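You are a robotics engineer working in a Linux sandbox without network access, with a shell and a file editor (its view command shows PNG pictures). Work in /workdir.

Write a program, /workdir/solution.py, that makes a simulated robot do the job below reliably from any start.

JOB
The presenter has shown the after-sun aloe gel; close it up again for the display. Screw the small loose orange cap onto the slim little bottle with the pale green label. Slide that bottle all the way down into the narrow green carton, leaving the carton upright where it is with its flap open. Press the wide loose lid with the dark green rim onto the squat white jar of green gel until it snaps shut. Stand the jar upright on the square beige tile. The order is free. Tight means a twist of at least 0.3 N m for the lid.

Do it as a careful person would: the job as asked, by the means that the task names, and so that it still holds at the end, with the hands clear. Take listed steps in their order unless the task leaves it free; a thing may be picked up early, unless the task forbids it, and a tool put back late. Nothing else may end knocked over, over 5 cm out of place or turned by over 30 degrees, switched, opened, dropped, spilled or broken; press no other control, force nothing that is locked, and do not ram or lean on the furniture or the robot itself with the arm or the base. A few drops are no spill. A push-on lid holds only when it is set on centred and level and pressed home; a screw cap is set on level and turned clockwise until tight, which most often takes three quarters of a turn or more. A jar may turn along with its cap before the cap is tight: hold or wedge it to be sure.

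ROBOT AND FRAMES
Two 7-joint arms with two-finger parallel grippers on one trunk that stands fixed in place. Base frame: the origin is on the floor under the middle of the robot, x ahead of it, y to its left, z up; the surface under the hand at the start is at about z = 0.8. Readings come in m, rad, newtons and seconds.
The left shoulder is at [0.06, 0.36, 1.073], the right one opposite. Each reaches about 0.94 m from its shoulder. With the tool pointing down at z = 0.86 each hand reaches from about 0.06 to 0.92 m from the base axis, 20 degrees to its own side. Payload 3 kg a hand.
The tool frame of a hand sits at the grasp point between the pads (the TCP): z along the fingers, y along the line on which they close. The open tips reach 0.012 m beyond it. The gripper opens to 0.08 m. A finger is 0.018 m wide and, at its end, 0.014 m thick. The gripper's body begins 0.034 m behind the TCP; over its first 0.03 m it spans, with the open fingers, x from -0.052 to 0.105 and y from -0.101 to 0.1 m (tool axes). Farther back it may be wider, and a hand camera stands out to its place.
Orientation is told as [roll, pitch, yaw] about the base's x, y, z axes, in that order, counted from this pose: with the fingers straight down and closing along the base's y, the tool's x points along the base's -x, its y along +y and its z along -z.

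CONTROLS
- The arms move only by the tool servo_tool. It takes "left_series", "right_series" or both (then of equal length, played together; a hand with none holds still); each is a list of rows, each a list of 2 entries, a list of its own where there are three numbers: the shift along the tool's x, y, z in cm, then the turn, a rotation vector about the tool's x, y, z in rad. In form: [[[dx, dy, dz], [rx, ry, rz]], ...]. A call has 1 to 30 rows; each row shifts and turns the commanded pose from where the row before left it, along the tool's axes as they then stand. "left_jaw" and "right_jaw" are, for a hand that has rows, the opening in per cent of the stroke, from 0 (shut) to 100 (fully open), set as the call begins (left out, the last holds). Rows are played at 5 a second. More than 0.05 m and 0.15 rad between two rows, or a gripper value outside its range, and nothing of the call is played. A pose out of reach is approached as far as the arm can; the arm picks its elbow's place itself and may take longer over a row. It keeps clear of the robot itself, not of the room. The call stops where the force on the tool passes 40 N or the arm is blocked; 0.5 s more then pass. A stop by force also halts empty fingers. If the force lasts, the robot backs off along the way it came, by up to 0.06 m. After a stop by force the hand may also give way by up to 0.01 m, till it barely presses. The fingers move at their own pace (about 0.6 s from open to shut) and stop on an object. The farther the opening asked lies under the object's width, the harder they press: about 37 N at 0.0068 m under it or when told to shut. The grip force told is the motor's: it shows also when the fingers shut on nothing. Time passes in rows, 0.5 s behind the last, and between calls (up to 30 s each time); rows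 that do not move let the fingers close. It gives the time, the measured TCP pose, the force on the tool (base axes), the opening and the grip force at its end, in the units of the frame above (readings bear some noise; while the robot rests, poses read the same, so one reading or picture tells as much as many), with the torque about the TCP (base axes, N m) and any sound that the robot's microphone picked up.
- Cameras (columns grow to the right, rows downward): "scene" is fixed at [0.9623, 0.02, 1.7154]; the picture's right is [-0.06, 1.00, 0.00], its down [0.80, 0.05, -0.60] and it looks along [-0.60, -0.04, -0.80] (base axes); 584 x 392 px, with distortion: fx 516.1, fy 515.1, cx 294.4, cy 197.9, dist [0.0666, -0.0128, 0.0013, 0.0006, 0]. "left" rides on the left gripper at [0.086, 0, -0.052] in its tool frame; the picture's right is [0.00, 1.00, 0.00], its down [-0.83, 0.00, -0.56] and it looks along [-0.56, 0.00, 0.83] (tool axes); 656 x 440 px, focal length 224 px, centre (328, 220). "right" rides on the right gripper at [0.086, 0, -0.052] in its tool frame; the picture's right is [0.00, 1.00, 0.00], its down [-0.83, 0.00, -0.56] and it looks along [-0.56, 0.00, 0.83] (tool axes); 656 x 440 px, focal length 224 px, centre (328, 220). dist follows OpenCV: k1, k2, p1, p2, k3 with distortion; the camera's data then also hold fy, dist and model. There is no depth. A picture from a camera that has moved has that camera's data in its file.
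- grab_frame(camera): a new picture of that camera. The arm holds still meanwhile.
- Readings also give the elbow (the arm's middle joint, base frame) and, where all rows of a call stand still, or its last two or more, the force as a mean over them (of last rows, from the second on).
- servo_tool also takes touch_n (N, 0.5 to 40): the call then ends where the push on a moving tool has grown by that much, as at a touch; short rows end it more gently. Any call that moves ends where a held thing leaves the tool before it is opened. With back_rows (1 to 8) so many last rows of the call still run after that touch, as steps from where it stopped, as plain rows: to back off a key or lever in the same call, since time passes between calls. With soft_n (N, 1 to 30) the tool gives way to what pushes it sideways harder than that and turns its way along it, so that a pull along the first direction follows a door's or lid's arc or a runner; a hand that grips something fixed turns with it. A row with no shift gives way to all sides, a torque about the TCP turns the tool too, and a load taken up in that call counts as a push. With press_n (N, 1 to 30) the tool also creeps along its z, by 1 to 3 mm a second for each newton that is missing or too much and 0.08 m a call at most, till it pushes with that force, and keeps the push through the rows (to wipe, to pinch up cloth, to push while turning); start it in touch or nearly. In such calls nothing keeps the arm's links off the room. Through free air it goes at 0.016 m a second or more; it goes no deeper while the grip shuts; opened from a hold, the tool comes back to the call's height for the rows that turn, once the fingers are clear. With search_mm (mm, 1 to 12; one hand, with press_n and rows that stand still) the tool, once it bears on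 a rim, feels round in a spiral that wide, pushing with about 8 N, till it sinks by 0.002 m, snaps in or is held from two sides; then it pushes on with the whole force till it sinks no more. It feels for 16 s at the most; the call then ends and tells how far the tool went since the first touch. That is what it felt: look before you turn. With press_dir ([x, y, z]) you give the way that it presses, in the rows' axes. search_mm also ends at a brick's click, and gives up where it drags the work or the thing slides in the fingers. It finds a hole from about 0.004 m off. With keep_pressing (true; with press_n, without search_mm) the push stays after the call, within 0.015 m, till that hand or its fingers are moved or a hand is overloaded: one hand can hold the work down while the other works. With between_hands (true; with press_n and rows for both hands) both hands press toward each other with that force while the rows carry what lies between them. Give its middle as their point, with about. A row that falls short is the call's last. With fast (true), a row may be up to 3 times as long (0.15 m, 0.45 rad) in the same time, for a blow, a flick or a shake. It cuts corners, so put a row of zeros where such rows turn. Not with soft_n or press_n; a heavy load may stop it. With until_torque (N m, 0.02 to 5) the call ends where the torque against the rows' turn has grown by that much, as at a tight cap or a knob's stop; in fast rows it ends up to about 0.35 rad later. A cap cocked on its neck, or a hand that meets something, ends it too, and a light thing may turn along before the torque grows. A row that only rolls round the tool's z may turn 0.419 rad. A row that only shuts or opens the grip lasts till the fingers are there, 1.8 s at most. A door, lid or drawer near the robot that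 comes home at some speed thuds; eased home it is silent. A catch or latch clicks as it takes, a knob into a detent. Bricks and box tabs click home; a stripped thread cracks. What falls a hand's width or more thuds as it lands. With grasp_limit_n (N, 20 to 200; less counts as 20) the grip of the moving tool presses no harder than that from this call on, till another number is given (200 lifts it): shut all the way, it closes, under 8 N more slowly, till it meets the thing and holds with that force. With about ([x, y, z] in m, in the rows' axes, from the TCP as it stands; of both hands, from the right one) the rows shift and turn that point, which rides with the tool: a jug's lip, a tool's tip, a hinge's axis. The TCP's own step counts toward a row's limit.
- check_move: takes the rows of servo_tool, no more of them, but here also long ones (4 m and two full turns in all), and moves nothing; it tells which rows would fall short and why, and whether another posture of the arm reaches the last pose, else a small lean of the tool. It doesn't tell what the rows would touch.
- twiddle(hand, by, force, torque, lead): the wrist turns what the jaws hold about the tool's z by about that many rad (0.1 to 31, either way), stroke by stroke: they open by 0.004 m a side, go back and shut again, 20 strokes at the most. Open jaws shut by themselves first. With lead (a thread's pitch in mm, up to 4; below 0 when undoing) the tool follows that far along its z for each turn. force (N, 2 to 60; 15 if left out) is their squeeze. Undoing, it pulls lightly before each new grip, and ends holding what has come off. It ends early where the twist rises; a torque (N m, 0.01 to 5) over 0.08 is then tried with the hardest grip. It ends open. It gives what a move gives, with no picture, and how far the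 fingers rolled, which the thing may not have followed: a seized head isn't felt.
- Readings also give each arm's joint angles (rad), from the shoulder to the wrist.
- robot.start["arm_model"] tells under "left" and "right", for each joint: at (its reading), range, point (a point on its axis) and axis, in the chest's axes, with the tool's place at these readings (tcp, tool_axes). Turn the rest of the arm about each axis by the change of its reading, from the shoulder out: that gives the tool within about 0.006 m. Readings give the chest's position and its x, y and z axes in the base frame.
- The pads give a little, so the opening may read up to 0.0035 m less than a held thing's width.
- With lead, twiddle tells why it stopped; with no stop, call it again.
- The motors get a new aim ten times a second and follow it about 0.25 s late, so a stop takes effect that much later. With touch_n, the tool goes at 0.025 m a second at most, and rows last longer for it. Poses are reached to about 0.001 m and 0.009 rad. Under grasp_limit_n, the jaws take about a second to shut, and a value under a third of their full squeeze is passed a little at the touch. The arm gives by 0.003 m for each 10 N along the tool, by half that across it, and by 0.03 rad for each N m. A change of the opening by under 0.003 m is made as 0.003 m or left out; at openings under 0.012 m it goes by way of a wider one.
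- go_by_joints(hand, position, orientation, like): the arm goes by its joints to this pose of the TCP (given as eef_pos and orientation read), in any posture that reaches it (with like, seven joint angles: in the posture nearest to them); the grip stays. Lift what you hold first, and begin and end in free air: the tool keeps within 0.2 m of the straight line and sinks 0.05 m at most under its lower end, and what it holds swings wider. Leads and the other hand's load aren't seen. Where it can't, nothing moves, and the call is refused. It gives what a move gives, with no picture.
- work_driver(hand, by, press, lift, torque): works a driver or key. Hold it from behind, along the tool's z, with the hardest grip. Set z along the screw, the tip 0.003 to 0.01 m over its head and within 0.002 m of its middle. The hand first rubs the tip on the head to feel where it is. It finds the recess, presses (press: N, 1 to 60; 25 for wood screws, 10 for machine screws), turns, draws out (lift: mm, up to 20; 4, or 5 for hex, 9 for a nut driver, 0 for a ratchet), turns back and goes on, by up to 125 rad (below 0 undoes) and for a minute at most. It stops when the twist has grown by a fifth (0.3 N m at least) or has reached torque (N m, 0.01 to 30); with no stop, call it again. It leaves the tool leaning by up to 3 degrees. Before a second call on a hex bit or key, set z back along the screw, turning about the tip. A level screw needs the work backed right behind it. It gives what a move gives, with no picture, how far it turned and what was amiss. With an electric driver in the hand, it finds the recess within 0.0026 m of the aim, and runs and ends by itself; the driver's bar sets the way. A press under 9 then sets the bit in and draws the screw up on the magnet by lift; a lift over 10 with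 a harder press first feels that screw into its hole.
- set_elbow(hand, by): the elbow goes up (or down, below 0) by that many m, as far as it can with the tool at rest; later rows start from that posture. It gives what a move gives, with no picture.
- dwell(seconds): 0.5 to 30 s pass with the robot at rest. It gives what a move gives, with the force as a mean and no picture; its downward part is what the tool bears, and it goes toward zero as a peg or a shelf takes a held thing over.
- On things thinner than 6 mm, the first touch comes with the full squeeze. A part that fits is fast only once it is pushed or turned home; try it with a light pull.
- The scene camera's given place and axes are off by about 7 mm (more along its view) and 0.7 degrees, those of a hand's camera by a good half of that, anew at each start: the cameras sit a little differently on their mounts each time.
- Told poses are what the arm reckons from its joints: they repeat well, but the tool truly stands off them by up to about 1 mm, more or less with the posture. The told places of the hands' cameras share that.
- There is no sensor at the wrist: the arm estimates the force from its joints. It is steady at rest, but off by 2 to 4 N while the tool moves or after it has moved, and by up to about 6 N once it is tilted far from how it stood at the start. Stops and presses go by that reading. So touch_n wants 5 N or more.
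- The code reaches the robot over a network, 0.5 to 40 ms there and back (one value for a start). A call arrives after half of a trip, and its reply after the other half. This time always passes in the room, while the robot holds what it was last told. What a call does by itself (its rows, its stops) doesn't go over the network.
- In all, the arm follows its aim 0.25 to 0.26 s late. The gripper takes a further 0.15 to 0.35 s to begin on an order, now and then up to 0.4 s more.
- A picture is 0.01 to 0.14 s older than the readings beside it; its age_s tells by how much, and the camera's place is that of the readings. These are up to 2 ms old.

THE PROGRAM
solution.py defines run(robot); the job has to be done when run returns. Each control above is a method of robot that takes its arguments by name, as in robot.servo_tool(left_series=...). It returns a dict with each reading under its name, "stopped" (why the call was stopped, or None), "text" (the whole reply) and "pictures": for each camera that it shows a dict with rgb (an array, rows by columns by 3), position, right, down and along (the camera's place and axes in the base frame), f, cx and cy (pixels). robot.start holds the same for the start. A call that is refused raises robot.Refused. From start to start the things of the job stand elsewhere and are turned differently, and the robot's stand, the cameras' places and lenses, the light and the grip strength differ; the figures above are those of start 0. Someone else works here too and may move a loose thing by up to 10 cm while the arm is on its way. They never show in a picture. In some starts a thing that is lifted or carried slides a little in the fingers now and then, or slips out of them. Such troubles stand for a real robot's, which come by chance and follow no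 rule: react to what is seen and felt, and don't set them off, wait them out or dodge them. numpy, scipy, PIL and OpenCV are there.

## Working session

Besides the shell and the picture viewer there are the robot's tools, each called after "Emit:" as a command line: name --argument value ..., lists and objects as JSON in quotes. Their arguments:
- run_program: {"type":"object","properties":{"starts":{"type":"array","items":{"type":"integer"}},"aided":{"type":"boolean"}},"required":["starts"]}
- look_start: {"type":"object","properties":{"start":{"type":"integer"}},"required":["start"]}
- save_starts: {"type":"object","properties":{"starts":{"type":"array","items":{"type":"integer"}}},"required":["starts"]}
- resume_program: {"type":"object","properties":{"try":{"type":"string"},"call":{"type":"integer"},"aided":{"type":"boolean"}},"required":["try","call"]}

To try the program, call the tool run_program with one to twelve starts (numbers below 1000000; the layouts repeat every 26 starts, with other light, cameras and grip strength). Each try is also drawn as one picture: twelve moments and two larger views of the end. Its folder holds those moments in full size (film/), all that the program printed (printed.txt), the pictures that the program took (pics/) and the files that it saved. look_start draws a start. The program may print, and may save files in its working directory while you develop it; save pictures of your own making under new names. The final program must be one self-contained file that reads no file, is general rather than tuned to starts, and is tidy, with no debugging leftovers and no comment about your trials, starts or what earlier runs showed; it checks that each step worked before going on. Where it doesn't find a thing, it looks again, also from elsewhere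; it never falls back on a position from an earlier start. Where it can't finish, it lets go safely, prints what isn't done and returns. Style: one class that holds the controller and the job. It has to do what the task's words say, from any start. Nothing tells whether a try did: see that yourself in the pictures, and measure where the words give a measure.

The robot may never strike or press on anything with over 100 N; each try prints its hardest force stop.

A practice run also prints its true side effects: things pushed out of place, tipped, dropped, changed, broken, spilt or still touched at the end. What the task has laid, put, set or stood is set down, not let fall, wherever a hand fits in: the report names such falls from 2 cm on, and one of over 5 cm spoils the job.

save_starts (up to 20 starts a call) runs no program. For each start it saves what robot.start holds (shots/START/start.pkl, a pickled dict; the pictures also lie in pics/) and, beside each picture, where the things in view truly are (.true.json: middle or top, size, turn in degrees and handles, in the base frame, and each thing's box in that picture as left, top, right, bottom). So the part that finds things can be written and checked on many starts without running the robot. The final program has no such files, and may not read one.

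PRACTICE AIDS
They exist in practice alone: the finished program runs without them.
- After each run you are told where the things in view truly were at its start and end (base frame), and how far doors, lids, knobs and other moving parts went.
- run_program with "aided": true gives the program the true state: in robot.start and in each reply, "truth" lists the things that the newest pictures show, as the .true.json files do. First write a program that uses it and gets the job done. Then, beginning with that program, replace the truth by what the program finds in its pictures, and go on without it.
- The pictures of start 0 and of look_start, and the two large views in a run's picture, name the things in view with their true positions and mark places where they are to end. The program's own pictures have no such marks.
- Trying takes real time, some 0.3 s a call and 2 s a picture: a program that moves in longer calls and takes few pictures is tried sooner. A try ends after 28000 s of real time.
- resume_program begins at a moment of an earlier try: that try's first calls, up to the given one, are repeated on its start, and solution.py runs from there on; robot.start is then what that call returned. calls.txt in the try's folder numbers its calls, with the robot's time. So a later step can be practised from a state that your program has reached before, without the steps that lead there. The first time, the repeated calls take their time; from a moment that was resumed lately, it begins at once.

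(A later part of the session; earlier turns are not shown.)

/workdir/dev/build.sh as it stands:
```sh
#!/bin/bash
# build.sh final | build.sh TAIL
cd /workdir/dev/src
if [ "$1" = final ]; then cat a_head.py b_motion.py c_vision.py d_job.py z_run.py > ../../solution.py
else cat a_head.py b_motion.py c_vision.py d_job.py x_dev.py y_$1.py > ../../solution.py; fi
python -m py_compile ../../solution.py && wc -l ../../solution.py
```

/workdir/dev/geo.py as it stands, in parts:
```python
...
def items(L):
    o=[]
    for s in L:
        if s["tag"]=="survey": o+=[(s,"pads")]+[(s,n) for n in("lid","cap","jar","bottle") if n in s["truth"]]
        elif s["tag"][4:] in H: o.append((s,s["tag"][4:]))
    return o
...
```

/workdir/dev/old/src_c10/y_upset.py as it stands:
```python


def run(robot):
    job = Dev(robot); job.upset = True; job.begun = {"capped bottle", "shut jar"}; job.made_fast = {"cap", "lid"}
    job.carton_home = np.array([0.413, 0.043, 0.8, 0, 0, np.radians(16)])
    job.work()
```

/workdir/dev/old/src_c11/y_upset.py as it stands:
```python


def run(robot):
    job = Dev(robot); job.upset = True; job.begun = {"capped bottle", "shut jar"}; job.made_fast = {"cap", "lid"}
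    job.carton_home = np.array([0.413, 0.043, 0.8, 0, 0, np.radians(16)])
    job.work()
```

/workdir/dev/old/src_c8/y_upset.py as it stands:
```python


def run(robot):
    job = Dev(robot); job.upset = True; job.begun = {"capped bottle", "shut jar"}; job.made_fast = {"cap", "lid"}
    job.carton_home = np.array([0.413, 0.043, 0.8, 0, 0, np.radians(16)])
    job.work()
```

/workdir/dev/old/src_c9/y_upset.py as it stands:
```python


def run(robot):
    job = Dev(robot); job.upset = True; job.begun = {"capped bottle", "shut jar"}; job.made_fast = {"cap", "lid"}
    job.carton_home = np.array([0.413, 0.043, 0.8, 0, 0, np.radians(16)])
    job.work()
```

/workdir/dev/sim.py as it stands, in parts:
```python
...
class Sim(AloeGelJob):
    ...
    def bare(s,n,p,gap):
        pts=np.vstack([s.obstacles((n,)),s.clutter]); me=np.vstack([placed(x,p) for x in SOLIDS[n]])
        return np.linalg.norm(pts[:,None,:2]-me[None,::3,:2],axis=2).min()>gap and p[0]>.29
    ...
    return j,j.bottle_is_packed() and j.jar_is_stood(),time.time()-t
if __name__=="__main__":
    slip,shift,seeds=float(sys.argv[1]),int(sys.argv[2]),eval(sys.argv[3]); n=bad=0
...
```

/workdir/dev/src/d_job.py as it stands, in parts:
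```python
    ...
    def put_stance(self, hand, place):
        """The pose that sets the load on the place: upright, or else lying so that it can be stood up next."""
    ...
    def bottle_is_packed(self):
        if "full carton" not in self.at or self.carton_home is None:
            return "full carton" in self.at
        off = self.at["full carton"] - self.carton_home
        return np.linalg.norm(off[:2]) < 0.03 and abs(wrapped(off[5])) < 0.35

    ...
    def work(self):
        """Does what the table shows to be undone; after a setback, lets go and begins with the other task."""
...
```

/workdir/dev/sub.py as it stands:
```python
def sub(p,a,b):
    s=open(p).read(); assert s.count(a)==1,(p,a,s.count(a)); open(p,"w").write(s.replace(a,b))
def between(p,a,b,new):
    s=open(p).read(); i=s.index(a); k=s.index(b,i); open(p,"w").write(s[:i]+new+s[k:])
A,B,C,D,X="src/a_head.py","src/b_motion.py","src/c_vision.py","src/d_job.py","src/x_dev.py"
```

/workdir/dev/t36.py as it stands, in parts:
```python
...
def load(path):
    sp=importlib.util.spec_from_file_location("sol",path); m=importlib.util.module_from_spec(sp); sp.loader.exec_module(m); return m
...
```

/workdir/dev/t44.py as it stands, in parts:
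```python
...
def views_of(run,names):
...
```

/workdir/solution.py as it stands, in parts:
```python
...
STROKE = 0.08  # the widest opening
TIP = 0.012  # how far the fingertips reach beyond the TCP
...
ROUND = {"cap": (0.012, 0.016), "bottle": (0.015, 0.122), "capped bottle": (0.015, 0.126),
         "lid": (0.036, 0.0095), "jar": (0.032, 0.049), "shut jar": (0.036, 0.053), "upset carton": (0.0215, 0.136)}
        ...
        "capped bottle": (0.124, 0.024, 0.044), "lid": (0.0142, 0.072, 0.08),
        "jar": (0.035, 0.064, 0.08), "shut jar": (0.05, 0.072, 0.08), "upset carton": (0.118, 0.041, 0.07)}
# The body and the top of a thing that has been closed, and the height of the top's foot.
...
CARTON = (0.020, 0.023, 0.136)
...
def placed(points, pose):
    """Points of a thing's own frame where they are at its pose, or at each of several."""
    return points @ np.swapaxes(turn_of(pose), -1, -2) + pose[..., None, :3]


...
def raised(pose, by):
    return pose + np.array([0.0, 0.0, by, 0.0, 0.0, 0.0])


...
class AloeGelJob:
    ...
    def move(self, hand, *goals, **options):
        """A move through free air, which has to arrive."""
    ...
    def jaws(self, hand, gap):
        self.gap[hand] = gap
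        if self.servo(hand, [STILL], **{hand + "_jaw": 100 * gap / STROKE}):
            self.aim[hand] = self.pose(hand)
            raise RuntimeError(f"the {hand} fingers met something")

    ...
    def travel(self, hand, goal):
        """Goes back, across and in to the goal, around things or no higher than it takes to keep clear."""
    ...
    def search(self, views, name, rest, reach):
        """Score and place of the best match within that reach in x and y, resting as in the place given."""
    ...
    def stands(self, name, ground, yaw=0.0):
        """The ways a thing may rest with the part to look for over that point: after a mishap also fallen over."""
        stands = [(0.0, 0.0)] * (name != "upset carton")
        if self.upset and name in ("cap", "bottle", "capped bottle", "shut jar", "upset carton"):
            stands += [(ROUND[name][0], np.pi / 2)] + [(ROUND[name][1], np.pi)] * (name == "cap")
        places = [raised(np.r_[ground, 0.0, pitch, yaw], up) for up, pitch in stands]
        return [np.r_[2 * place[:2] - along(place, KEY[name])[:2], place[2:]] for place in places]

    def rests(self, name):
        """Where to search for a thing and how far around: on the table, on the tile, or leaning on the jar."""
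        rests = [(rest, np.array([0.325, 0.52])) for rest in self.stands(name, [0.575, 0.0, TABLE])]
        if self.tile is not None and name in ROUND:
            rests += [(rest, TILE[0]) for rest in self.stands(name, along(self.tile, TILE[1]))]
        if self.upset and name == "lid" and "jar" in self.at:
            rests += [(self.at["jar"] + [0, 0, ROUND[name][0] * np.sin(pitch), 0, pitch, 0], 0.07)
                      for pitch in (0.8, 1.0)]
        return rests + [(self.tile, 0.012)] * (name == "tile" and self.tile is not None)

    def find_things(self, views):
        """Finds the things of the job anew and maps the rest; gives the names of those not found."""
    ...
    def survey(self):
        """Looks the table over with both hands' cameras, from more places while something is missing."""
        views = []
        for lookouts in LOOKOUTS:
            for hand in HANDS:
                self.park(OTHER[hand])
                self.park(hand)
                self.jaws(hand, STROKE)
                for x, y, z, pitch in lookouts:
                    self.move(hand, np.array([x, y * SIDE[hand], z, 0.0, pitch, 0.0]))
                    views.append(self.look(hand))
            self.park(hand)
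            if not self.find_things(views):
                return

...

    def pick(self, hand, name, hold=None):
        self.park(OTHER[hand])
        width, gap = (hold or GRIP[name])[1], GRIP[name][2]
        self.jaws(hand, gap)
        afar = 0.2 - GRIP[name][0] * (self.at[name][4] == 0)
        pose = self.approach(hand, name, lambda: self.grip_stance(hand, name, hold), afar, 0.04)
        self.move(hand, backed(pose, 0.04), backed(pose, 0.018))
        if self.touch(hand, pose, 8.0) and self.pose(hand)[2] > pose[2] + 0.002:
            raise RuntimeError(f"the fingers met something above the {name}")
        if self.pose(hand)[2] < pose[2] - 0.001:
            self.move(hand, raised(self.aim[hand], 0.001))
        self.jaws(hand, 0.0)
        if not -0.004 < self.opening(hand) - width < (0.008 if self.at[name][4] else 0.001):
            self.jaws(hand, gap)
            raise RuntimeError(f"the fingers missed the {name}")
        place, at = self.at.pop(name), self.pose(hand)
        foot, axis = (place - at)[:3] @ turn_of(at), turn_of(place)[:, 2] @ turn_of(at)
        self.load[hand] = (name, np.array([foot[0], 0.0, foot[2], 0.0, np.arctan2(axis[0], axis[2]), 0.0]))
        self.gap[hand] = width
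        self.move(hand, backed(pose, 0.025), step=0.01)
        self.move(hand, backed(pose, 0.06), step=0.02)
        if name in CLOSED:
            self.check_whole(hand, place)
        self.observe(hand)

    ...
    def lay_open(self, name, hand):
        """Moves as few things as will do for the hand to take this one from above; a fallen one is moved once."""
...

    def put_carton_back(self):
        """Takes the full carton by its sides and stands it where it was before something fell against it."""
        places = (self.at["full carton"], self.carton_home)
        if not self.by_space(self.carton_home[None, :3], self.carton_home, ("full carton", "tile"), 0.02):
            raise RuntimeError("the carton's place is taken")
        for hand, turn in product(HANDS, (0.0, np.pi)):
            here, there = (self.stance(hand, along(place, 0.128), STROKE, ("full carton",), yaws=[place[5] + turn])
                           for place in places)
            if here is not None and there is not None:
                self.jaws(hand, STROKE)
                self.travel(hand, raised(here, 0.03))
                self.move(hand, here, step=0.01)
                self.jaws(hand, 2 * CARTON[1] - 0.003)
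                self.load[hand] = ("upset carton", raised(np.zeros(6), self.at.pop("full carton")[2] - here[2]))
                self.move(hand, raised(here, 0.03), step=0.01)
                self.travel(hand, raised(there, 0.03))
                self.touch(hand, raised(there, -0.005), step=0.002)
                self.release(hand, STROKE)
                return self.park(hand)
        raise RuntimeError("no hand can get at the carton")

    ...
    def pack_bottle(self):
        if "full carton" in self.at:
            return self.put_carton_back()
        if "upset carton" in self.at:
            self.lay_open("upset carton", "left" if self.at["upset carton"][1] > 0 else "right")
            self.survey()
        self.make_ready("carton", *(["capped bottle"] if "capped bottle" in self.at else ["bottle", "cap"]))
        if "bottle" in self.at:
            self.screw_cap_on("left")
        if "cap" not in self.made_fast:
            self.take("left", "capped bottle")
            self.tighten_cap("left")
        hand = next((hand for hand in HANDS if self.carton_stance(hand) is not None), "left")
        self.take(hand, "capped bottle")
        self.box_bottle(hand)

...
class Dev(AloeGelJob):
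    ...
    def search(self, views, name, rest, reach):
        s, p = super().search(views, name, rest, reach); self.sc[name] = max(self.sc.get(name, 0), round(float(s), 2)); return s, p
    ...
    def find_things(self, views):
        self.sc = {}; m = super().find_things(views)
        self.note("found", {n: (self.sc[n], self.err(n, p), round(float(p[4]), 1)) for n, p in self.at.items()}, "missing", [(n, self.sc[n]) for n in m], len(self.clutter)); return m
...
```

```bash
cd /workdir/dev && cp old/final_e.py ../solution.py; grep -n -v "stand_jar\|shut_jar\|park\|survey" ../runs/050_start3053/out.txt | cut -c1-250 | head -150
```

```text
2:  # FLAP {'handles': [[0.563, 0.072, 0.801]], 'moves': 'turns', 'axis': [-0.19, 0.98, 0.0], 'pivot': [0.53, 0.066, 0.823], 'now': 131.8, 'shut_open': [0.0, 170.0]}
14:  # found {'upset carton': (0.62, [0.392, 0.041, 0.822, 0.0, 1.571, 0.226], 1.6), 'capped bottle': (0.75, [-2.0, 2.1, -1.0], 1.6), 'jar': (0.97, [-0.7, 1.3, -0.5], 0.0), 'lid': (0.98, [-1.3, 1.4, 0.0], 0.0), 'tile': (0.9, [-2.5, 2.4, 0.0], 0.0)} m
15:13 t170 pick/jaws l [0.3281,0.5596,1.199][-0.002,0.002,0.003] F[-0.3,1.8,-1.9] Tz0.04/0.11 o0.0699 g0.0    
16:14 t174 approach/travel l [0.5067,0.0665,1.021][-0.002,0.0,0.232] F[-0.1,-0.3,-0.8] Tz0.04/0.05 o0.0699 g0.1    
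17:  # shot 4 approach/observe
18:  # saw upset carton True (0.66, [0.391, 0.038, 0.822, 0.0, 1.571, 0.161]) []
19:16 t175 approach/travel l [0.5074,0.0575,1.0213][-0.002,-0.001,0.161] F[-0.6,1.1,-0.9] Tz0.03/0.06 o0.0699 g0.0    
20:  # shot 5 approach/observe
21:  # saw upset carton True (0.65, [0.39, 0.04, 0.822, 0.0, 1.571, 0.223]) []
22:18 t177 approach/travel l [0.5056,0.0663,1.0216][-0.004,-0.002,0.218] F[-0.2,1.3,-0.5] Tz0.08/0.05 o0.0699 g0.1    
23:  # shot 6 approach/observe
24:  # saw upset carton True (0.67, [0.391, 0.037, 0.822, 0.0, 1.571, 0.164]) []
25:20 t178 approach/travel l [0.507,0.0571,1.0212][0.007,0.002,0.169] F[-0.4,1.5,-1.3] Tz0.08/0.07 o0.0699 g0.0    
26:  # shot 7 approach/observe
27:  # saw upset carton True (0.61, [0.39, 0.04, 0.822, 0.0, 1.571, 0.227]) []
28:  # SETBACK RuntimeError: the upset carton does not stay where it was seen
44:  # found {'upset carton': (0.67, [0.393, 0.037, 0.834, 0.0, 1.571, 0.24], 1.6), 'capped bottle': (0.74, [-2.1, 1.9, -1.0], 1.6), 'jar': (0.95, [-1.0, 1.2, -0.5], 0.0), 'lid': (0.96, [-1.3, 1.5, 0.0], 0.0), 'tile': (0.88, [-2.4, 2.2, 0.0], 0.0)} m
45:37 t210 pick/jaws l [0.331,0.5609,1.1976][-0.005,0.0,-0.003] F[0.6,1.8,0.0] Tz-0.01/0.1 o0.0801 g0.0    
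46:38 t216 approach/travel l [0.5484,-0.0397,1.0021][0.005,0.003,2.363] F[-0.2,1.2,-0.2] Tz0.12/0.04 o0.0801 g0.1    
47:  # shot 12 approach/observe
48:  # saw lid True (0.97, [0.3, -2.2, 0.0]) []
49:40 t218 approach/travel l [0.5507,-0.0419,0.855][0.006,0.003,2.368] F[-0.9,1.6,0.2] Tz0.13/0.06 o0.0801 g0.1    
50:  # shot 13 approach/observe
51:  # saw lid True (0.89, [-0.1, -0.5, 0.0]) []
52:42 t220 take/pick l [0.5487,-0.0412,0.8326][-0.002,-0.002,2.376] F[-0.3,2.4,-0.7] Tz0.01/0.08 o0.0801 g0.0    
53:43 t221 pick/touch l [0.5496,-0.0403,0.8141][-0.002,-0.002,2.367] F[-0.8,2.4,0.5] Tz0.11/0.08 o0.0801 g0.1    
54:44 t223 pick/jaws l [0.5496,-0.0403,0.8142][-0.002,-0.002,2.367] F[-0.8,2.3,0.5] Tz0.11/0.08 o0.0708 g44.2    
55:45 t224 take/pick l [0.549,-0.0404,0.8394][-0.002,-0.002,2.367] F[-0.1,1.1,-0.8] Tz-0.09/0.08 o0.0708 g43.1    lid[0.549,-0.04,0.83]y-90t0
56:46 t225 take/pick l [0.5498,-0.04,0.8746][-0.002,-0.002,2.367] F[0.2,2.1,-1.3] Tz-0.13/0.09 o0.0708 g43.6    lid[0.55,-0.04,0.865]y-90t0
57:  # shot 14 pick/observe
58:  # held lid 0.95 [ 0.0002  0.     -0.0146  0.0038 -0.0018  0.    ] [-0.3, 0.1, -0.0]
59:  # saw None False None []
60:48 t232 approach/travel l [0.5311,0.265,0.9181][-0.003,-0.002,-0.112] F[-1.0,0.7,-1.3] Tz0.04/0.08 o0.0708 g44.1    lid[0.531,0.265,0.909]y128t0
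61:  # shot 15 approach/observe
62:  # held lid 0.93 [ 0.0001  0.     -0.0146  0.006  -0.0015  0.    ] [0.2, -0.1, -0.5]
63:  # saw jar True (1.0, [-0.8, -0.2, -0.5]) []
65:51 t235 set_on/touch l [0.5307,0.264,0.8634][-0.002,-0.002,-0.115] F[-0.5,1.7,-0.7] Tz0.06/0.11 o0.0708 g43.7  TOUCH  lid[0.531,0.264,0.854]y128t0
67:53 t237 set_on/touch l [0.5314,0.2646,0.8629][-0.01,0.003,0.096] F[0.9,2.4,0.0] Tz-0.12/0.15 o0.0708 g44.5  TOUCH  lid[0.532,0.265,0.853]y140t1
69:55 t239 set_on/touch l [0.5308,0.263,0.8634][-0.007,0.004,-0.115] F[-0.8,1.2,-0.1] Tz0.1/0.19 o0.0708 g43.8  TOUCH  lid[0.531,0.263,0.854]y128t0
71:57 t242 set_on/touch l [0.532,0.2642,0.859][-0.007,0.002,0.092] F[-1.3,2.5,0.8] Tz0.07/0.19 o0.0708 g43.7  TOUCH  lid[0.532,0.264,0.849]y140t0
75:61 t246 release/jaws l [0.5322,0.2641,0.858][-0.002,0.002,0.093] F[-1.1,2.2,-0.5] Tz0.08/0.21 o0.0711 g22.5    
76:62 t247 release/jaws l [0.5322,0.2641,0.858][-0.002,0.002,0.093] F[-1.1,2.3,-0.3] Tz0.08/0.2 o0.0729 g0.0    
77:63 t248 release/jaws l [0.5322,0.2641,0.858][-0.002,0.002,0.093] F[-1.1,2.3,-0.3] Tz0.08/0.2 o0.0801 g0.0    
79:65 t250 regrip/jaws l [0.5318,0.264,0.8496][0.0,0.002,0.093] F[-1.4,3.0,0.5] Tz0.13/0.2 o0.0708 g43.2    
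81:67 t256 approach/travel l [0.3389,-0.0637,0.9719][0.0,0.0,-0.897] F[-0.3,1.4,-1.4] Tz0.06/0.05 o0.0708 g43.4    jar[0.339,-0.064,0.947]y108t0 lid[0.339,-0.064,0.971]y83t0
82:  # shot 16 approach/observe
83:  # held shut jar 1.01 [ 0.0003  0.0001 -0.0503  0.0037 -0.0014  0.    ] [0.0, 0.1, -0.9]
84:  # saw tile True (0.95, [1.3, 3.5, 0.0]) []
85:69 t259 put/travel l [0.3436,-0.0624,0.8923][0.002,0.0,-1.591] F[0.6,2.1,-2.1] Tz0.07/0.0 o0.0708 g43.7    jar[0.344,-0.063,0.867]y69t0 lid[0.344,-0.062,0.891]y43t0
86:70 t263 put/touch l [0.343,-0.0623,0.8615][0.0,0.002,-1.591] F[-0.4,2.0,0.0] Tz0.17/0.03 o0.0708 g44.7  TOUCH  jar[0.343,-0.062,0.837]y69t0 lid[0.343,-0.062,0.86]y43t0
87:71 t264 release/jaws l [0.343,-0.0623,0.8615][0.0,0.002,-1.591] F[-0.7,1.9,-0.3] Tz0.18/0.04 o0.0711 g23.0    
88:72 t266 release/jaws l [0.343,-0.0623,0.8616][0.0,0.002,-1.591] F[-0.9,1.9,-0.1] Tz0.16/0.04 o0.0729 g0.0    
89:73 t267 release/jaws l [0.343,-0.0623,0.8616][0.0,0.002,-1.591] F[-0.8,2.0,-0.1] Tz0.17/0.04 o0.0801 g0.0    
93:77 t281 pick/jaws l [0.3299,0.5599,1.2001][0.002,0.0,-0.004] F[-0.9,1.6,-1.6] Tz-0.18/0.11 o0.0699 g0.0    
94:78 t285 approach/travel l [0.5075,0.0657,1.0329][-0.003,0.0,0.237] F[0.4,2.4,0.7] Tz0.05/0.15 o0.0699 g0.1    
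95:  # shot 17 approach/observe
96:  # saw upset carton True (0.6, [0.392, 0.039, 0.834, 0.0, 1.571, 0.169]) []
97:80 t288 approach/travel l [0.5089,0.0595,0.8741][0.002,0.004,0.246] F[-0.4,1.2,-0.1] Tz0.06/0.17 o0.0699 g0.0    
98:  # shot 18 approach/observe
99:  # saw upset carton False (0.1, [0.392, 0.039, 0.834, 0.0, 1.571, 0.169]) []
100:82 t290 bring/pick l [0.5081,0.0588,0.8515][0.0,-0.003,0.237] F[-0.8,2.1,-0.5] Tz-0.12/0.16 o0.0699 g0.0    
101:83 t292 pick/touch l [0.5081,0.058,0.8336][0.002,-0.002,0.239] F[-0.9,2.2,1.4] Tz0.09/0.15 o0.0699 g0.1    
102:  # FLAP {'handles': [[0.564, 0.068, 0.801]], 'moves': 'turns', 'axis': [-0.17, 0.98, 0.0], 'pivot': [0.53, 0.062, 0.821], 'now': 128.8, 'shut_open': [0.0, 170.0]}
103:84 t294 pick/jaws l [0.5081,0.058,0.8335][0.002,-0.002,0.239] F[-0.9,2.0,1.4] Tz0.1/0.15 o0.036 g35.8   crack carton[0.46,0.05,0.83]y-80t81
104:85 t295 pick/jaws l [0.5081,0.0581,0.8335][0.002,-0.002,0.239] F[-0.9,2.1,1.4] Tz0.09/0.15 o0.0699 g0.1    
105:  # SETBACK RuntimeError: the fingers missed the upset carton
120:  # found {'upset carton': (0.61, [0.393, 0.039, 0.834, 0.0, 1.571, 0.18], 1.6), 'capped bottle': (0.75, [-1.7, 2.0, -1.0], 1.6), 'shut jar': (0.95, [-0.2, -0.0, -0.5], 0.0), 'tile': (0.89, [-1.6, 1.7, 0.0], 0.0)} missing [] 2027
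121:100 t327 pick/jaws l [0.3306,0.5607,1.1996][0.002,0.0,-0.003] F[0.2,1.8,0.7] Tz-0.04/0.08 o0.0699 g0.0    
122:101 t331 approach/travel l [0.5096,0.0611,1.0338][0.0,-0.004,0.174] F[-0.5,2.0,0.0] Tz-0.02/0.14 o0.0699 g0.0    
123:  # shot 23 approach/observe
124:  # saw upset carton False (0.26, [0.393, 0.039, 0.834, 0.0, 1.571, 0.18]) []
125:103 t334 approach/travel l [0.5081,0.06,0.8736][0.0,-0.003,0.183] F[0.4,1.6,-0.9] Tz0.07/0.13 o0.0699 g0.0    
126:  # shot 24 approach/observe
127:  # saw upset carton False (0.09, [0.393, 0.039, 0.834, 0.0, 1.571, 0.18]) []
128:105 t336 bring/pick l [0.5091,0.059,0.8515][0.002,0.005,0.183] F[0.3,1.9,-0.4] Tz0.01/0.16 o0.0699 g0.0    
129:106 t338 pick/touch l [0.5094,0.0596,0.8337][0.002,0.005,0.183] F[-0.7,2.1,-0.1] Tz0.17/0.17 o0.0699 g0.0    
130:  # FLAP {'handles': [[0.564, 0.07, 0.802]], 'moves': 'turns', 'axis': [-0.18, 0.98, 0.0], 'pivot': [0.53, 0.064, 0.821], 'now': 126.7, 'shut_open': [0.0, 170.0]}
131:107 t339 pick/jaws l [0.5094,0.0598,0.8334][0.0,0.0,0.183] F[0.0,1.9,0.4] Tz0.14/0.17 o0.0324 g43.4    carton[0.46,0.051,0.83]y-79t81
132:  # FLAP {'handles': [[0.564, 0.07, 0.801]], 'moves': 'turns', 'axis': [-0.18, 0.98, 0.0], 'pivot': [0.53, 0.064, 0.82], 'now': 126.2, 'shut_open': [0.0, 170.0]}
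133:108 t341 pick/jaws l [0.5095,0.0598,0.8334][0.0,0.0,0.183] F[-0.1,1.9,0.4] Tz0.14/0.18 o0.0702 g0.0    carton[0.46,0.051,0.83]y-79t82
134:  # SETBACK RuntimeError: the fingers missed the upset carton
149:  # found {'capped bottle': (0.72, [-2.0, 2.3, -1.0], 1.6), 'shut jar': (0.94, [-0.5, 0.0, -0.5], 0.0), 'tile': (0.89, [-2.1, 1.2, 0.0], 0.0)} missing [('carton', 0.16)] 2087
```

```bash
cd /workdir/dev && grep -h "put_carton_back" ../runs/0*/out.txt | cut -c1-200 | head -8; python - <<'E'
from sub import *
sub(A,'''"upset carton": (0.118, 0.041, 0.07)''','''"upset carton": (0.118, 0.0415, 0.07)''')
sub(C,'''        stands = [(0.0, 0.0)] * (name != "upset carton")
        if self.upset and name in ("cap", "bottle", "capped bottle", "shut jar", "upset carton"):''',
'''        stands = [(0.0, 0.0)]
        if name == "upset carton":
            stands = [(ROUND[name][0], np.pi / 2 - on_flap) for on_flap in (0.0, 0.14, 0.28)]
        elif self.upset and name in ("cap", "bottle", "capped bottle", "shut jar"):''')
sub(C,'''        if self.tile is not None and name in ROUND:''','''        if self.tile is not None and name in ROUND and name != "upset carton":''')
sub(D,'''        self.jaws(hand, 0.0)
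        if not -0.004 <''','''        self.clasp(hand, name)
        if not -0.004 <''')
sub(D,'''    def pick(self, hand, name, hold=None):''','''    def clasp(self, hand, name):
        """Shuts the fingers on a thing. The carton cracks in a full grip, so they only just meet it, either way round."""
        for gap in (0.043, 0.0365) if "carton" in name else (0.0,):
            self.jaws(hand, gap)
            if self.now[hand + "_gripper_force"] > 3.0:
                return

    def pick(self, hand, name, hold=None):''')
sub(D,'''                self.jaws(hand, STROKE)
                self.travel(hand, raised(here, 0.03))
                self.move(hand, here, step=0.01)
                self.jaws(hand, 2 * CARTON[1] - 0.003)
''','''                self.smooth_flap(hand, here[5])
                self.jaws(hand, STROKE)
                self.move(hand, raised(here, 0.03), here, step=0.01)
                self.clasp(hand, "full carton")
''')
sub(D,'''    def put_carton_back(self):''','''    def smooth_flap(self, hand, yaw):
        """Strokes the full carton's flap out and down with the shut fingers, as a fall may have bent it up."""
        way = np.array([[out, 0.0, CARTON[2] + TIP + up] for out, up in ((0.01, 0.025), (0.03, 0.0035))])
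        inner, outer = (np.r_[point, 0.0, 0.0, yaw] for point in placed(way, self.at["full carton"]))
        self.jaws(hand, 0.0)
        self.travel(hand, raised(inner, 0.04))
        self.move(hand, inner, outer, step=0.005)
        self.move(hand, inner, step=0.01)

    def put_carton_back(self):''')
sub(D,'''        if "upset carton" in self.at:
            self.lay_open("upset carton", "left" if self.at["upset carton"][1] > 0 else "right")
            self.survey()
''','''        for _ in range(3):
            if "upset carton" in self.at:
                self.lay_open("upset carton", "left" if self.carton_home[1] > 0 else "right")
                self.survey()
''')
E
./build.sh final; cp ../solution.py old/cur.py; cp old/final_e.py ../solution.py; awk 'length>120' old/cur.py
cat > t46.py <<'E'
from t44 import *
import pickle
out={}
for run,L in (("049_start3093",3093%26),("041_start3053",3053%26)):
    j,vs=views_of(run,["105_left","107_left","112_right","114_right"]); j.upset=True; j.tile=None; j.at={}; j.begun={"capped bottle","upset carton"}
    print([(round(float(s),2),p.round(3).tolist()) for s,p in (j.search(vs,"upset carton",*rest) for rest in j.rests("upset carton"))])
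    print(j.find_things(vs),{k:v.round(3).tolist() for k,v in j.at.items()}); out[L]=(j.at,j.clutter)
pickle.dump(out,open("upset.pkl","wb"))
E
python t46.py; cat vt.py | head -12
```

```text
138 t484 put_carton_back/jaws l [0.3322,0.5609,1.2005][-0.002,0.003,-0.002] F[1.4,-1.3,-0.8] Tz0.09/0.33 o0.08 g0.1    
139 t487 put_carton_back/travel l [0.4063,0.1011,0.9587][0.003,0.004,-0.04] F[0.7,-1.0,0.7] Tz0.11/0.18 o0.08 g0.0    
140 t489 pack_bottle/put_carton_back l [0.4064,0.1004,0.928][0.002,0.002,-0.04] F[0.4,-1.3,0.7] Tz0.09/0.23 o0.08 g0.0    
141 t490 put_carton_back/jaws l [0.4065,0.1005,0.9281][-0.007,0.0,-0.04] F[0.9,-1.2,0.8] Tz0.02/0.23 o0.045 g11.2    cap[0.406,0.1,0.919]y-48t0
142 t492 pack_bottle/put_carton_back l [0.4123,0.0427,0.9585][-0.007,0.0,0.278] F[2.2,0.1,-0.4] Tz-0.03/0.25 o0.045 g11.4    bottle[0.412,0.043,0.894]y94t0 carton[0.413,0.043,0.899]y-74t0 cap[0.412,0.
143 t496 put_carton_back/touch l [0.4125,0.0432,0.928][0.0,-0.002,0.276] F[0.8,-1.7,1.1] Tz0.12/0.21 o0.045 g10.5  TOUCH  bottle[0.413,0.044,0.863]y94t0 carton[0.413,0.044,0.868]y-74t0 cap[0.413,0.043
144 t497 put_carton_back/jaws l [0.4125,0.0433,0.9281][0.0,-0.002,0.276] F[0.7,-1.9,1.2] Tz0.13/0.21 o0.08 g0.0    bottle[0.412,0.044,0.863]y94t0 cap[0.412,0.044,0.919]y-29t0
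145 t498 put_carton_back/park l [0.4127,0.0435,1.0602][0.0,-0.002,0.274] F[2.1,-1.0,-0.5] Tz0.02/0.15 o0.08 g0.1    
1261 ../../solution.py
        """Shuts the fingers on a thing. The carton cracks in a full grip, so they only just meet it, either way round."""
[(0.77, [0.361, 0.078, 0.822, 0.0, 1.571, 3.507]), (0.69, [0.358, 0.077, 0.822, 0.0, 1.431, -2.717]), (0.63, [0.356, 0.076, 0.822, 0.0, 1.291, -2.678])]
[] {'upset carton': [0.361, 0.078, 0.822, 0.0, 1.571, -2.777], 'capped bottle': [0.452, 0.112, 0.815, 0.0, 1.571, 2.598], 'jar': [0.448, -0.0, 0.8, 0.0, 0.0, 0.0], 'lid': [0.548, -0.039, 0.8, 0.0, 0.0, 0.0], 'tile': [0.45, -0.275, 0.8, 0.0, 0.0, 0.707]}
[(0.64, [0.391, 0.04, 0.822, 0.0, 1.571, 0.227]), (0.79, [0.393, 0.039, 0.822, 0.0, 1.431, 0.21]), (0.7, [0.396, 0.04, 0.822, 0.0, 1.291, 0.169])]
[] {'upset carton': [0.393, 0.039, 0.822, 0.0, 1.431, 0.21], 'capped bottle': [0.57, 0.082, 0.815, 0.0, 1.571, 0.202], 'jar': [0.531, 0.264, 0.8, 0.0, 0.0, 0.0], 'lid': [0.548, -0.04, 0.8, 0.0, 0.0, 0.0], 'tile': [0.339, -0.065, 0.8, 0.0, 0.0, -1.458]}
import sys, glob, time, numpy as np, cv2, os
from views import *
src="".join(open("src/"+f).read() for f in ("a_head.py","b_motion.py","c_vision.py","d_job.py"))
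if not os.path.exists("vmod.py") or open("vmod.py").read()!=src: open("vmod.py","w").write(src)
import vmod; from vmod import *
class Fake:
    Refused=KeyError
    def __init__(s): s.start={h+k:[0,0,0] for h in HANDS for k in("_eef_pos","_orientation")}
    def grab_frame(s,camera): return {"pictures":{camera:s.pic}}
class V(AloeGelJob):
    def __init__(s): s.P={h:np.zeros(6) for h in HANDS}; s.O={}; super().__init__(Fake())
    def pose(s,h): return s.P[h].copy()
```

```bash
cd /workdir/dev && python - <<'E'
from sub import *
sub(D,'''The carton cracks in a full grip, so they only just meet it, either way round."""''','''As the carton cracks in a full grip, they only just meet its two widths."""''')
E
cat > sim2.py <<'E'
from sim import *
UP=pickle.load(open("upset.pkl","rb"))
class S2(Sim):
    def clasp(s,h,n): s.jaws(h,0.0); s.O[h]=0.045 if "carton" in n else s.O[h]
    def survey(s):
        super().survey(); p=s.at.get("upset carton")
        if p is not None and p[4]==0:
            del s.at["upset carton"]; s.at["carton"]=np.r_[p[:5],s.last]; s.ev.append("UP")
    def put(s,h,place):
        if s.load[h][0]=="upset carton": s.last=s.put_stance(h,place)[5] if s.put_stance(h,place) is not None else 0
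        super().put(h,place)
    def put_carton_back(s):
        super().put_carton_back(); s.at["full carton"]=s.carton_home.copy(); s.ev.append("HOME")
    def jar_is_stood(s): return True
def two(L,seed,real):
    j=S2(L,seed,0,0); c=j.at.pop("carton"); j.carton_home=c; j.upset=True; j.begun={"capped bottle","upset carton"}; j.made_fast={"cap"}
    del j.at["cap"],j.at["bottle"]
    if real: j.at={k:v.copy() for k,v in UP[L][0].items()}; j.clutter=UP[L][1]
    else:
        for _ in range(30):
            a=c[5]+j.rng.normal()*.15; p=np.r_[c[:2]+j.rng.uniform(-.025,.02)*np.array([np.cos(a),np.sin(a)]),.8215,0,1.43,a]
            if j.bare("upset carton",p,.002): break
        else: return None,None
        j.at["upset carton"]=p
        for _ in range(200):
            p=np.r_[c[:2]+j.rng.normal(size=2)*.08,.815,0,np.pi/2,j.rng.uniform(-3,3)]
            if j.bare("capped bottle",p,.004): break
        j.at["capped bottle"]=p
    with contextlib.redirect_stdout(io.StringIO()): j.work()
    return j,j.bottle_is_packed()
if __name__=="__main__":
    for L,seed,real in eval(sys.argv[1]):
        t=time.time(); j,ok=two(L,seed,real)
        if j: print(L,"OK" if ok else "FAIL",f"{time.time()-t:.0f}s"," ".join(j.ev)[:330],flush=True)
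E
python -c "import vt"; (OMP_NUM_THREADS=1 timeout 200 python sim2.py "[(L,0,1) for L in UP]+[(L,L,0) for L in sorted(SC)[:10]]" > /tmp/a.txt 2>&1 &  OMP_NUM_THREADS=1 timeout 200 python sim2.py "[(L,L,0) for L in sorted(SC)[10:]]" > /tmp/b.txt 2>&1; wait); cat /tmp/a.txt /tmp/b.txt
```

```text
25 OK 1s l:upset carton put[0.5, 0.24] UP r:capped bottle put[0.34, 0.0] l:capped bottle HOME
11 OK 3s l:upset carton put[0.38, 0.18] l:upset carton put[0.44, 0.1] UP l:capped bottle put[0.6, -0.13] l:capped bottle put[0.5, -0.2] l:capped bottle HOME
0 OK 5s r:upset carton put[0.44, -0.1] r:upset carton put[0.42, -0.04] UP l:capped bottle put[0.54, -0.21] l:capped bottle put[0.44, -0.22] l:capped bottle HOME
1 FAIL 6s l:jar put[0.64, 0.36] l:upset carton put[0.52, 0.14] UP r:capped bottle put[0.56, -0.08] l:capped bottle !no hand can get at the carton !no hand can get at the carton !no hand can get at the carton !no hand can get at the carton !no hand can get at the carton !no hand can get at the carton !no hand can get at the carton !no hand
2 OK 2s l:upset carton put[0.52, 0.36] UP l:capped bottle put[0.37, 0.17] l:capped bottle put[0.42, 0.08] l:capped bottle HOME
3 OK 3s l:upset carton put[0.64, -0.13] l:upset carton put[0.58, 0.12] UP l:capped bottle put[0.46, -0.24] l:capped bottle HOME
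4 FAIL 19s r:upset carton put[0.65, -0.27] r:upset carton put[0.66, -0.22] UP !the capped bottle is hemmed in !the capped bottle is hemmed in !the capped bottle is hemmed in !the capped bottle is hemmed in !the capped bottle is hemmed in !the capped bottle is hemmed in !the capped bottle is hemmed in !the capped bottle is hemmed in !the ca
5 FAIL 3s r:upset carton put[0.57, -0.11] r:upset carton put[0.5, -0.04] UP l:capped bottle put[0.5, 0.22] l:capped bottle !no hand can get at the carton !no hand can get at the carton !no hand can get at the carton !no hand can get at the carton !no hand can get at the carton !no hand can get at the carton !no hand can get at the carton 
6 FAIL 5s !the upset carton is hemmed in !the upset carton is hemmed in !the upset carton is hemmed in !the upset carton is hemmed in !the upset carton is hemmed in !the upset carton is hemmed in !the upset carton is hemmed in !the upset carton is hemmed in !the upset carton is hemmed in !the upset carton is hemmed in
7 OK 2s l:upset carton put[0.46, 0.14] UP r:capped bottle put[0.36, -0.02] l:capped bottle HOME
8 OK 3s l:upset carton put[0.48, -0.0] UP l:capped bottle put[0.49, 0.09] l:capped bottle put[0.58, 0.18] l:capped bottle HOME
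9 OK 4s l:jar put[0.46, 0.06] l:upset carton put[0.38, 0.21] l:upset carton put[0.5, 0.22] UP l:capped bottle put[0.52, 0.44] l:capped bottle HOME
11 OK 3s l:upset carton put[0.39, 0.22] l:upset carton put[0.46, 0.14] UP l:capped bottle put[0.48, -0.18] l:capped bottle HOME
12 FAIL 2s r:upset carton put[0.4, -0.06] UP r:capped bottle put[0.5, -0.22] l:capped bottle !no hand can get at the carton !no hand can get at the carton !no hand can get at the carton !no hand can get at the carton !no hand can get at the carton !no hand can get at the carton !no hand can get at the carton !no hand can get at the carton 
13 FAIL 2s r:upset carton put[0.5, -0.18] UP l:capped bottle put[0.43, -0.11] l:capped bottle put[0.32, -0.06] l:capped bottle !no hand can get at the carton !no hand can get at the carton !no hand can get at the carton !no hand can get at the carton !no hand can get at the carton !no hand can get at the carton !no hand can get at the cart
14 OK 1s r:upset carton put[0.34, 0.0] UP l:capped bottle put[0.5, 0.2] l:capped bottle HOME
15 OK 2s r:upset carton put[0.44, -0.02] UP l:capped bottle put[0.5, -0.22] l:capped bottle HOME
16 OK 1s l:upset carton put[0.4, 0.06] UP l:capped bottle put[0.56, 0.2] l:capped bottle HOME
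17 OK 8s l:upset carton put[0.41, 0.38] l:upset carton put[0.52, 0.38] UP l:capped bottle put[0.4, 0.26] l:capped bottle put[0.4, 0.26] l:capped bottle put[0.4, 0.26] l:capped bottle put[0.4, 0.26] l:capped bottle put[0.4, 0.26] l:capped bottle put[0.4, 0.26] !the capped bottle does not stand up l:capped bottle put[0.38, 0.08] l:capped b
18 OK 2s r:upset carton put[0.48, -0.04] UP r:capped bottle put[0.64, 0.08] l:capped bottle HOME
19 FAIL 3s l:upset carton put[0.46, 0.12] UP l:capped bottle put[0.45, -0.11] l:capped bottle put[0.4, -0.14] l:capped bottle !no hand can get at the carton !no hand can get at the carton !no hand can get at the carton !no hand can get at the carton !no hand can get at the carton !no hand can get at the carton !no hand can get at the carto
20 OK 2s r:upset carton put[0.54, 0.16] UP l:capped bottle put[0.52, -0.0] l:capped bottle put[0.4, 0.02] l:capped bottle HOME
21 OK 5s r:upset carton put[0.56, -0.26] UP r:capped bottle put[0.48, 0.06] l:capped bottle put[0.47, -0.0] l:capped bottle put[0.56, 0.06] r:capped bottle HOME
22 OK 4s l:upset carton put[0.39, -0.05] l:upset carton put[0.48, -0.04] UP l:capped bottle put[0.48, 0.3] l:capped bottle put[0.52, 0.34] l:capped bottle HOME
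25 OK 2s l:upset carton put[0.48, 0.16] UP l:capped bottle put[0.34, -0.12] l:capped bottle HOME
```

```bash
cd /workdir/dev; ls; ls old; cat build.sh; wc -l src/*; cat src/y_upset.py
```

```text
base.py
build.sh
cal.pkl
col.py
common.py
dl.sh
draw.py
e1.py
e2.py
e3.py
e70.py
e71.py
ends.py
geo.py
geo2.py
kin.py
lg.sh
mkscenes.py
mont.py
old
plan.py
rect.py
release_test.py
relyaw.py
scenes.pkl
short.py
sim.py
sim2.py
sq.py
src
sub.py
t1.py
t10.py
t11.py
t12.py
t13.py
t14.py
t15.py
t16.py
t17.py
t18.py
t19.py
t2.py
t20.py
t21.py
t22.py
t23.py
t24.py
t25.py
t26.py
t27.py
t28.py
t29.py
t3.py
t30.py
t31.py
t32.py
t33.py
t34.py
t35.py
t36.py
t37.py
t38.py
t39.py
t4.py
t40.py
t41.py
t42.py
t43.py
t44.py
t45.py
t46.py
t5.py
t6.py
t7.py
t8.py
t9.py
tw.py
tw2.py
upset.pkl
v
views.py
vmod.py
vt.py
cand_c.py
cur.py
final_a.py
final_b.py
final_c.py
final_d.py
final_e.py
src_aided
src_c10
src_c11
src_c5
src_c6
src_c7
src_c8
src_c9
#!/bin/bash
# build.sh final | build.sh TAIL
cd /workdir/dev/src
if [ "$1" = final ]; then cat a_head.py b_motion.py c_vision.py d_job.py z_run.py > ../../solution.py
else cat a_head.py b_motion.py c_vision.py d_job.py x_dev.py y_$1.py > ../../solution.py; fi
python -m py_compile ../../solution.py && wc -l ../../solution.py
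  293 src/a_head.py
  205 src/b_motion.py
  268 src/c_vision.py
  491 src/d_job.py
   63 src/x_aided.py
   58 src/x_dev.py
   27 src/y_drop.py
   16 src/y_elbow.py
    4 src/y_plain.py
   24 src/y_snap.py
   19 src/y_upset.py
    4 src/z_run.py
 1472 total


class Up(Dev):
    def absorb(self, reply):
        super().absorb(reply)
        for t in reply.get("truth") or []:
            if t["name"] == "gel carton lid":
                v = {k: t[k] for k in t if k not in ("name", "box", "size", "centre", "yaw", "tilt")}
                if v != getattr(self, "flap", None): self.flap = v; self.note("FLAP", v)
    def find_things(self, views):
        m = super().find_things(views); self.n = getattr(self, "n", 0) + 1
        if self.n > LIMIT: raise SystemExit
        return m
LIMIT = 3
def run(robot):
    job = Up(robot); job.upset = True; job.begun = {"capped bottle", "upset carton"}; job.made_fast = {"cap"}
    job.carton_home = np.array([0.413, 0.043, 0.8, 0, 0, np.radians(16)])
    try: job.work()
    except SystemExit: pass
```

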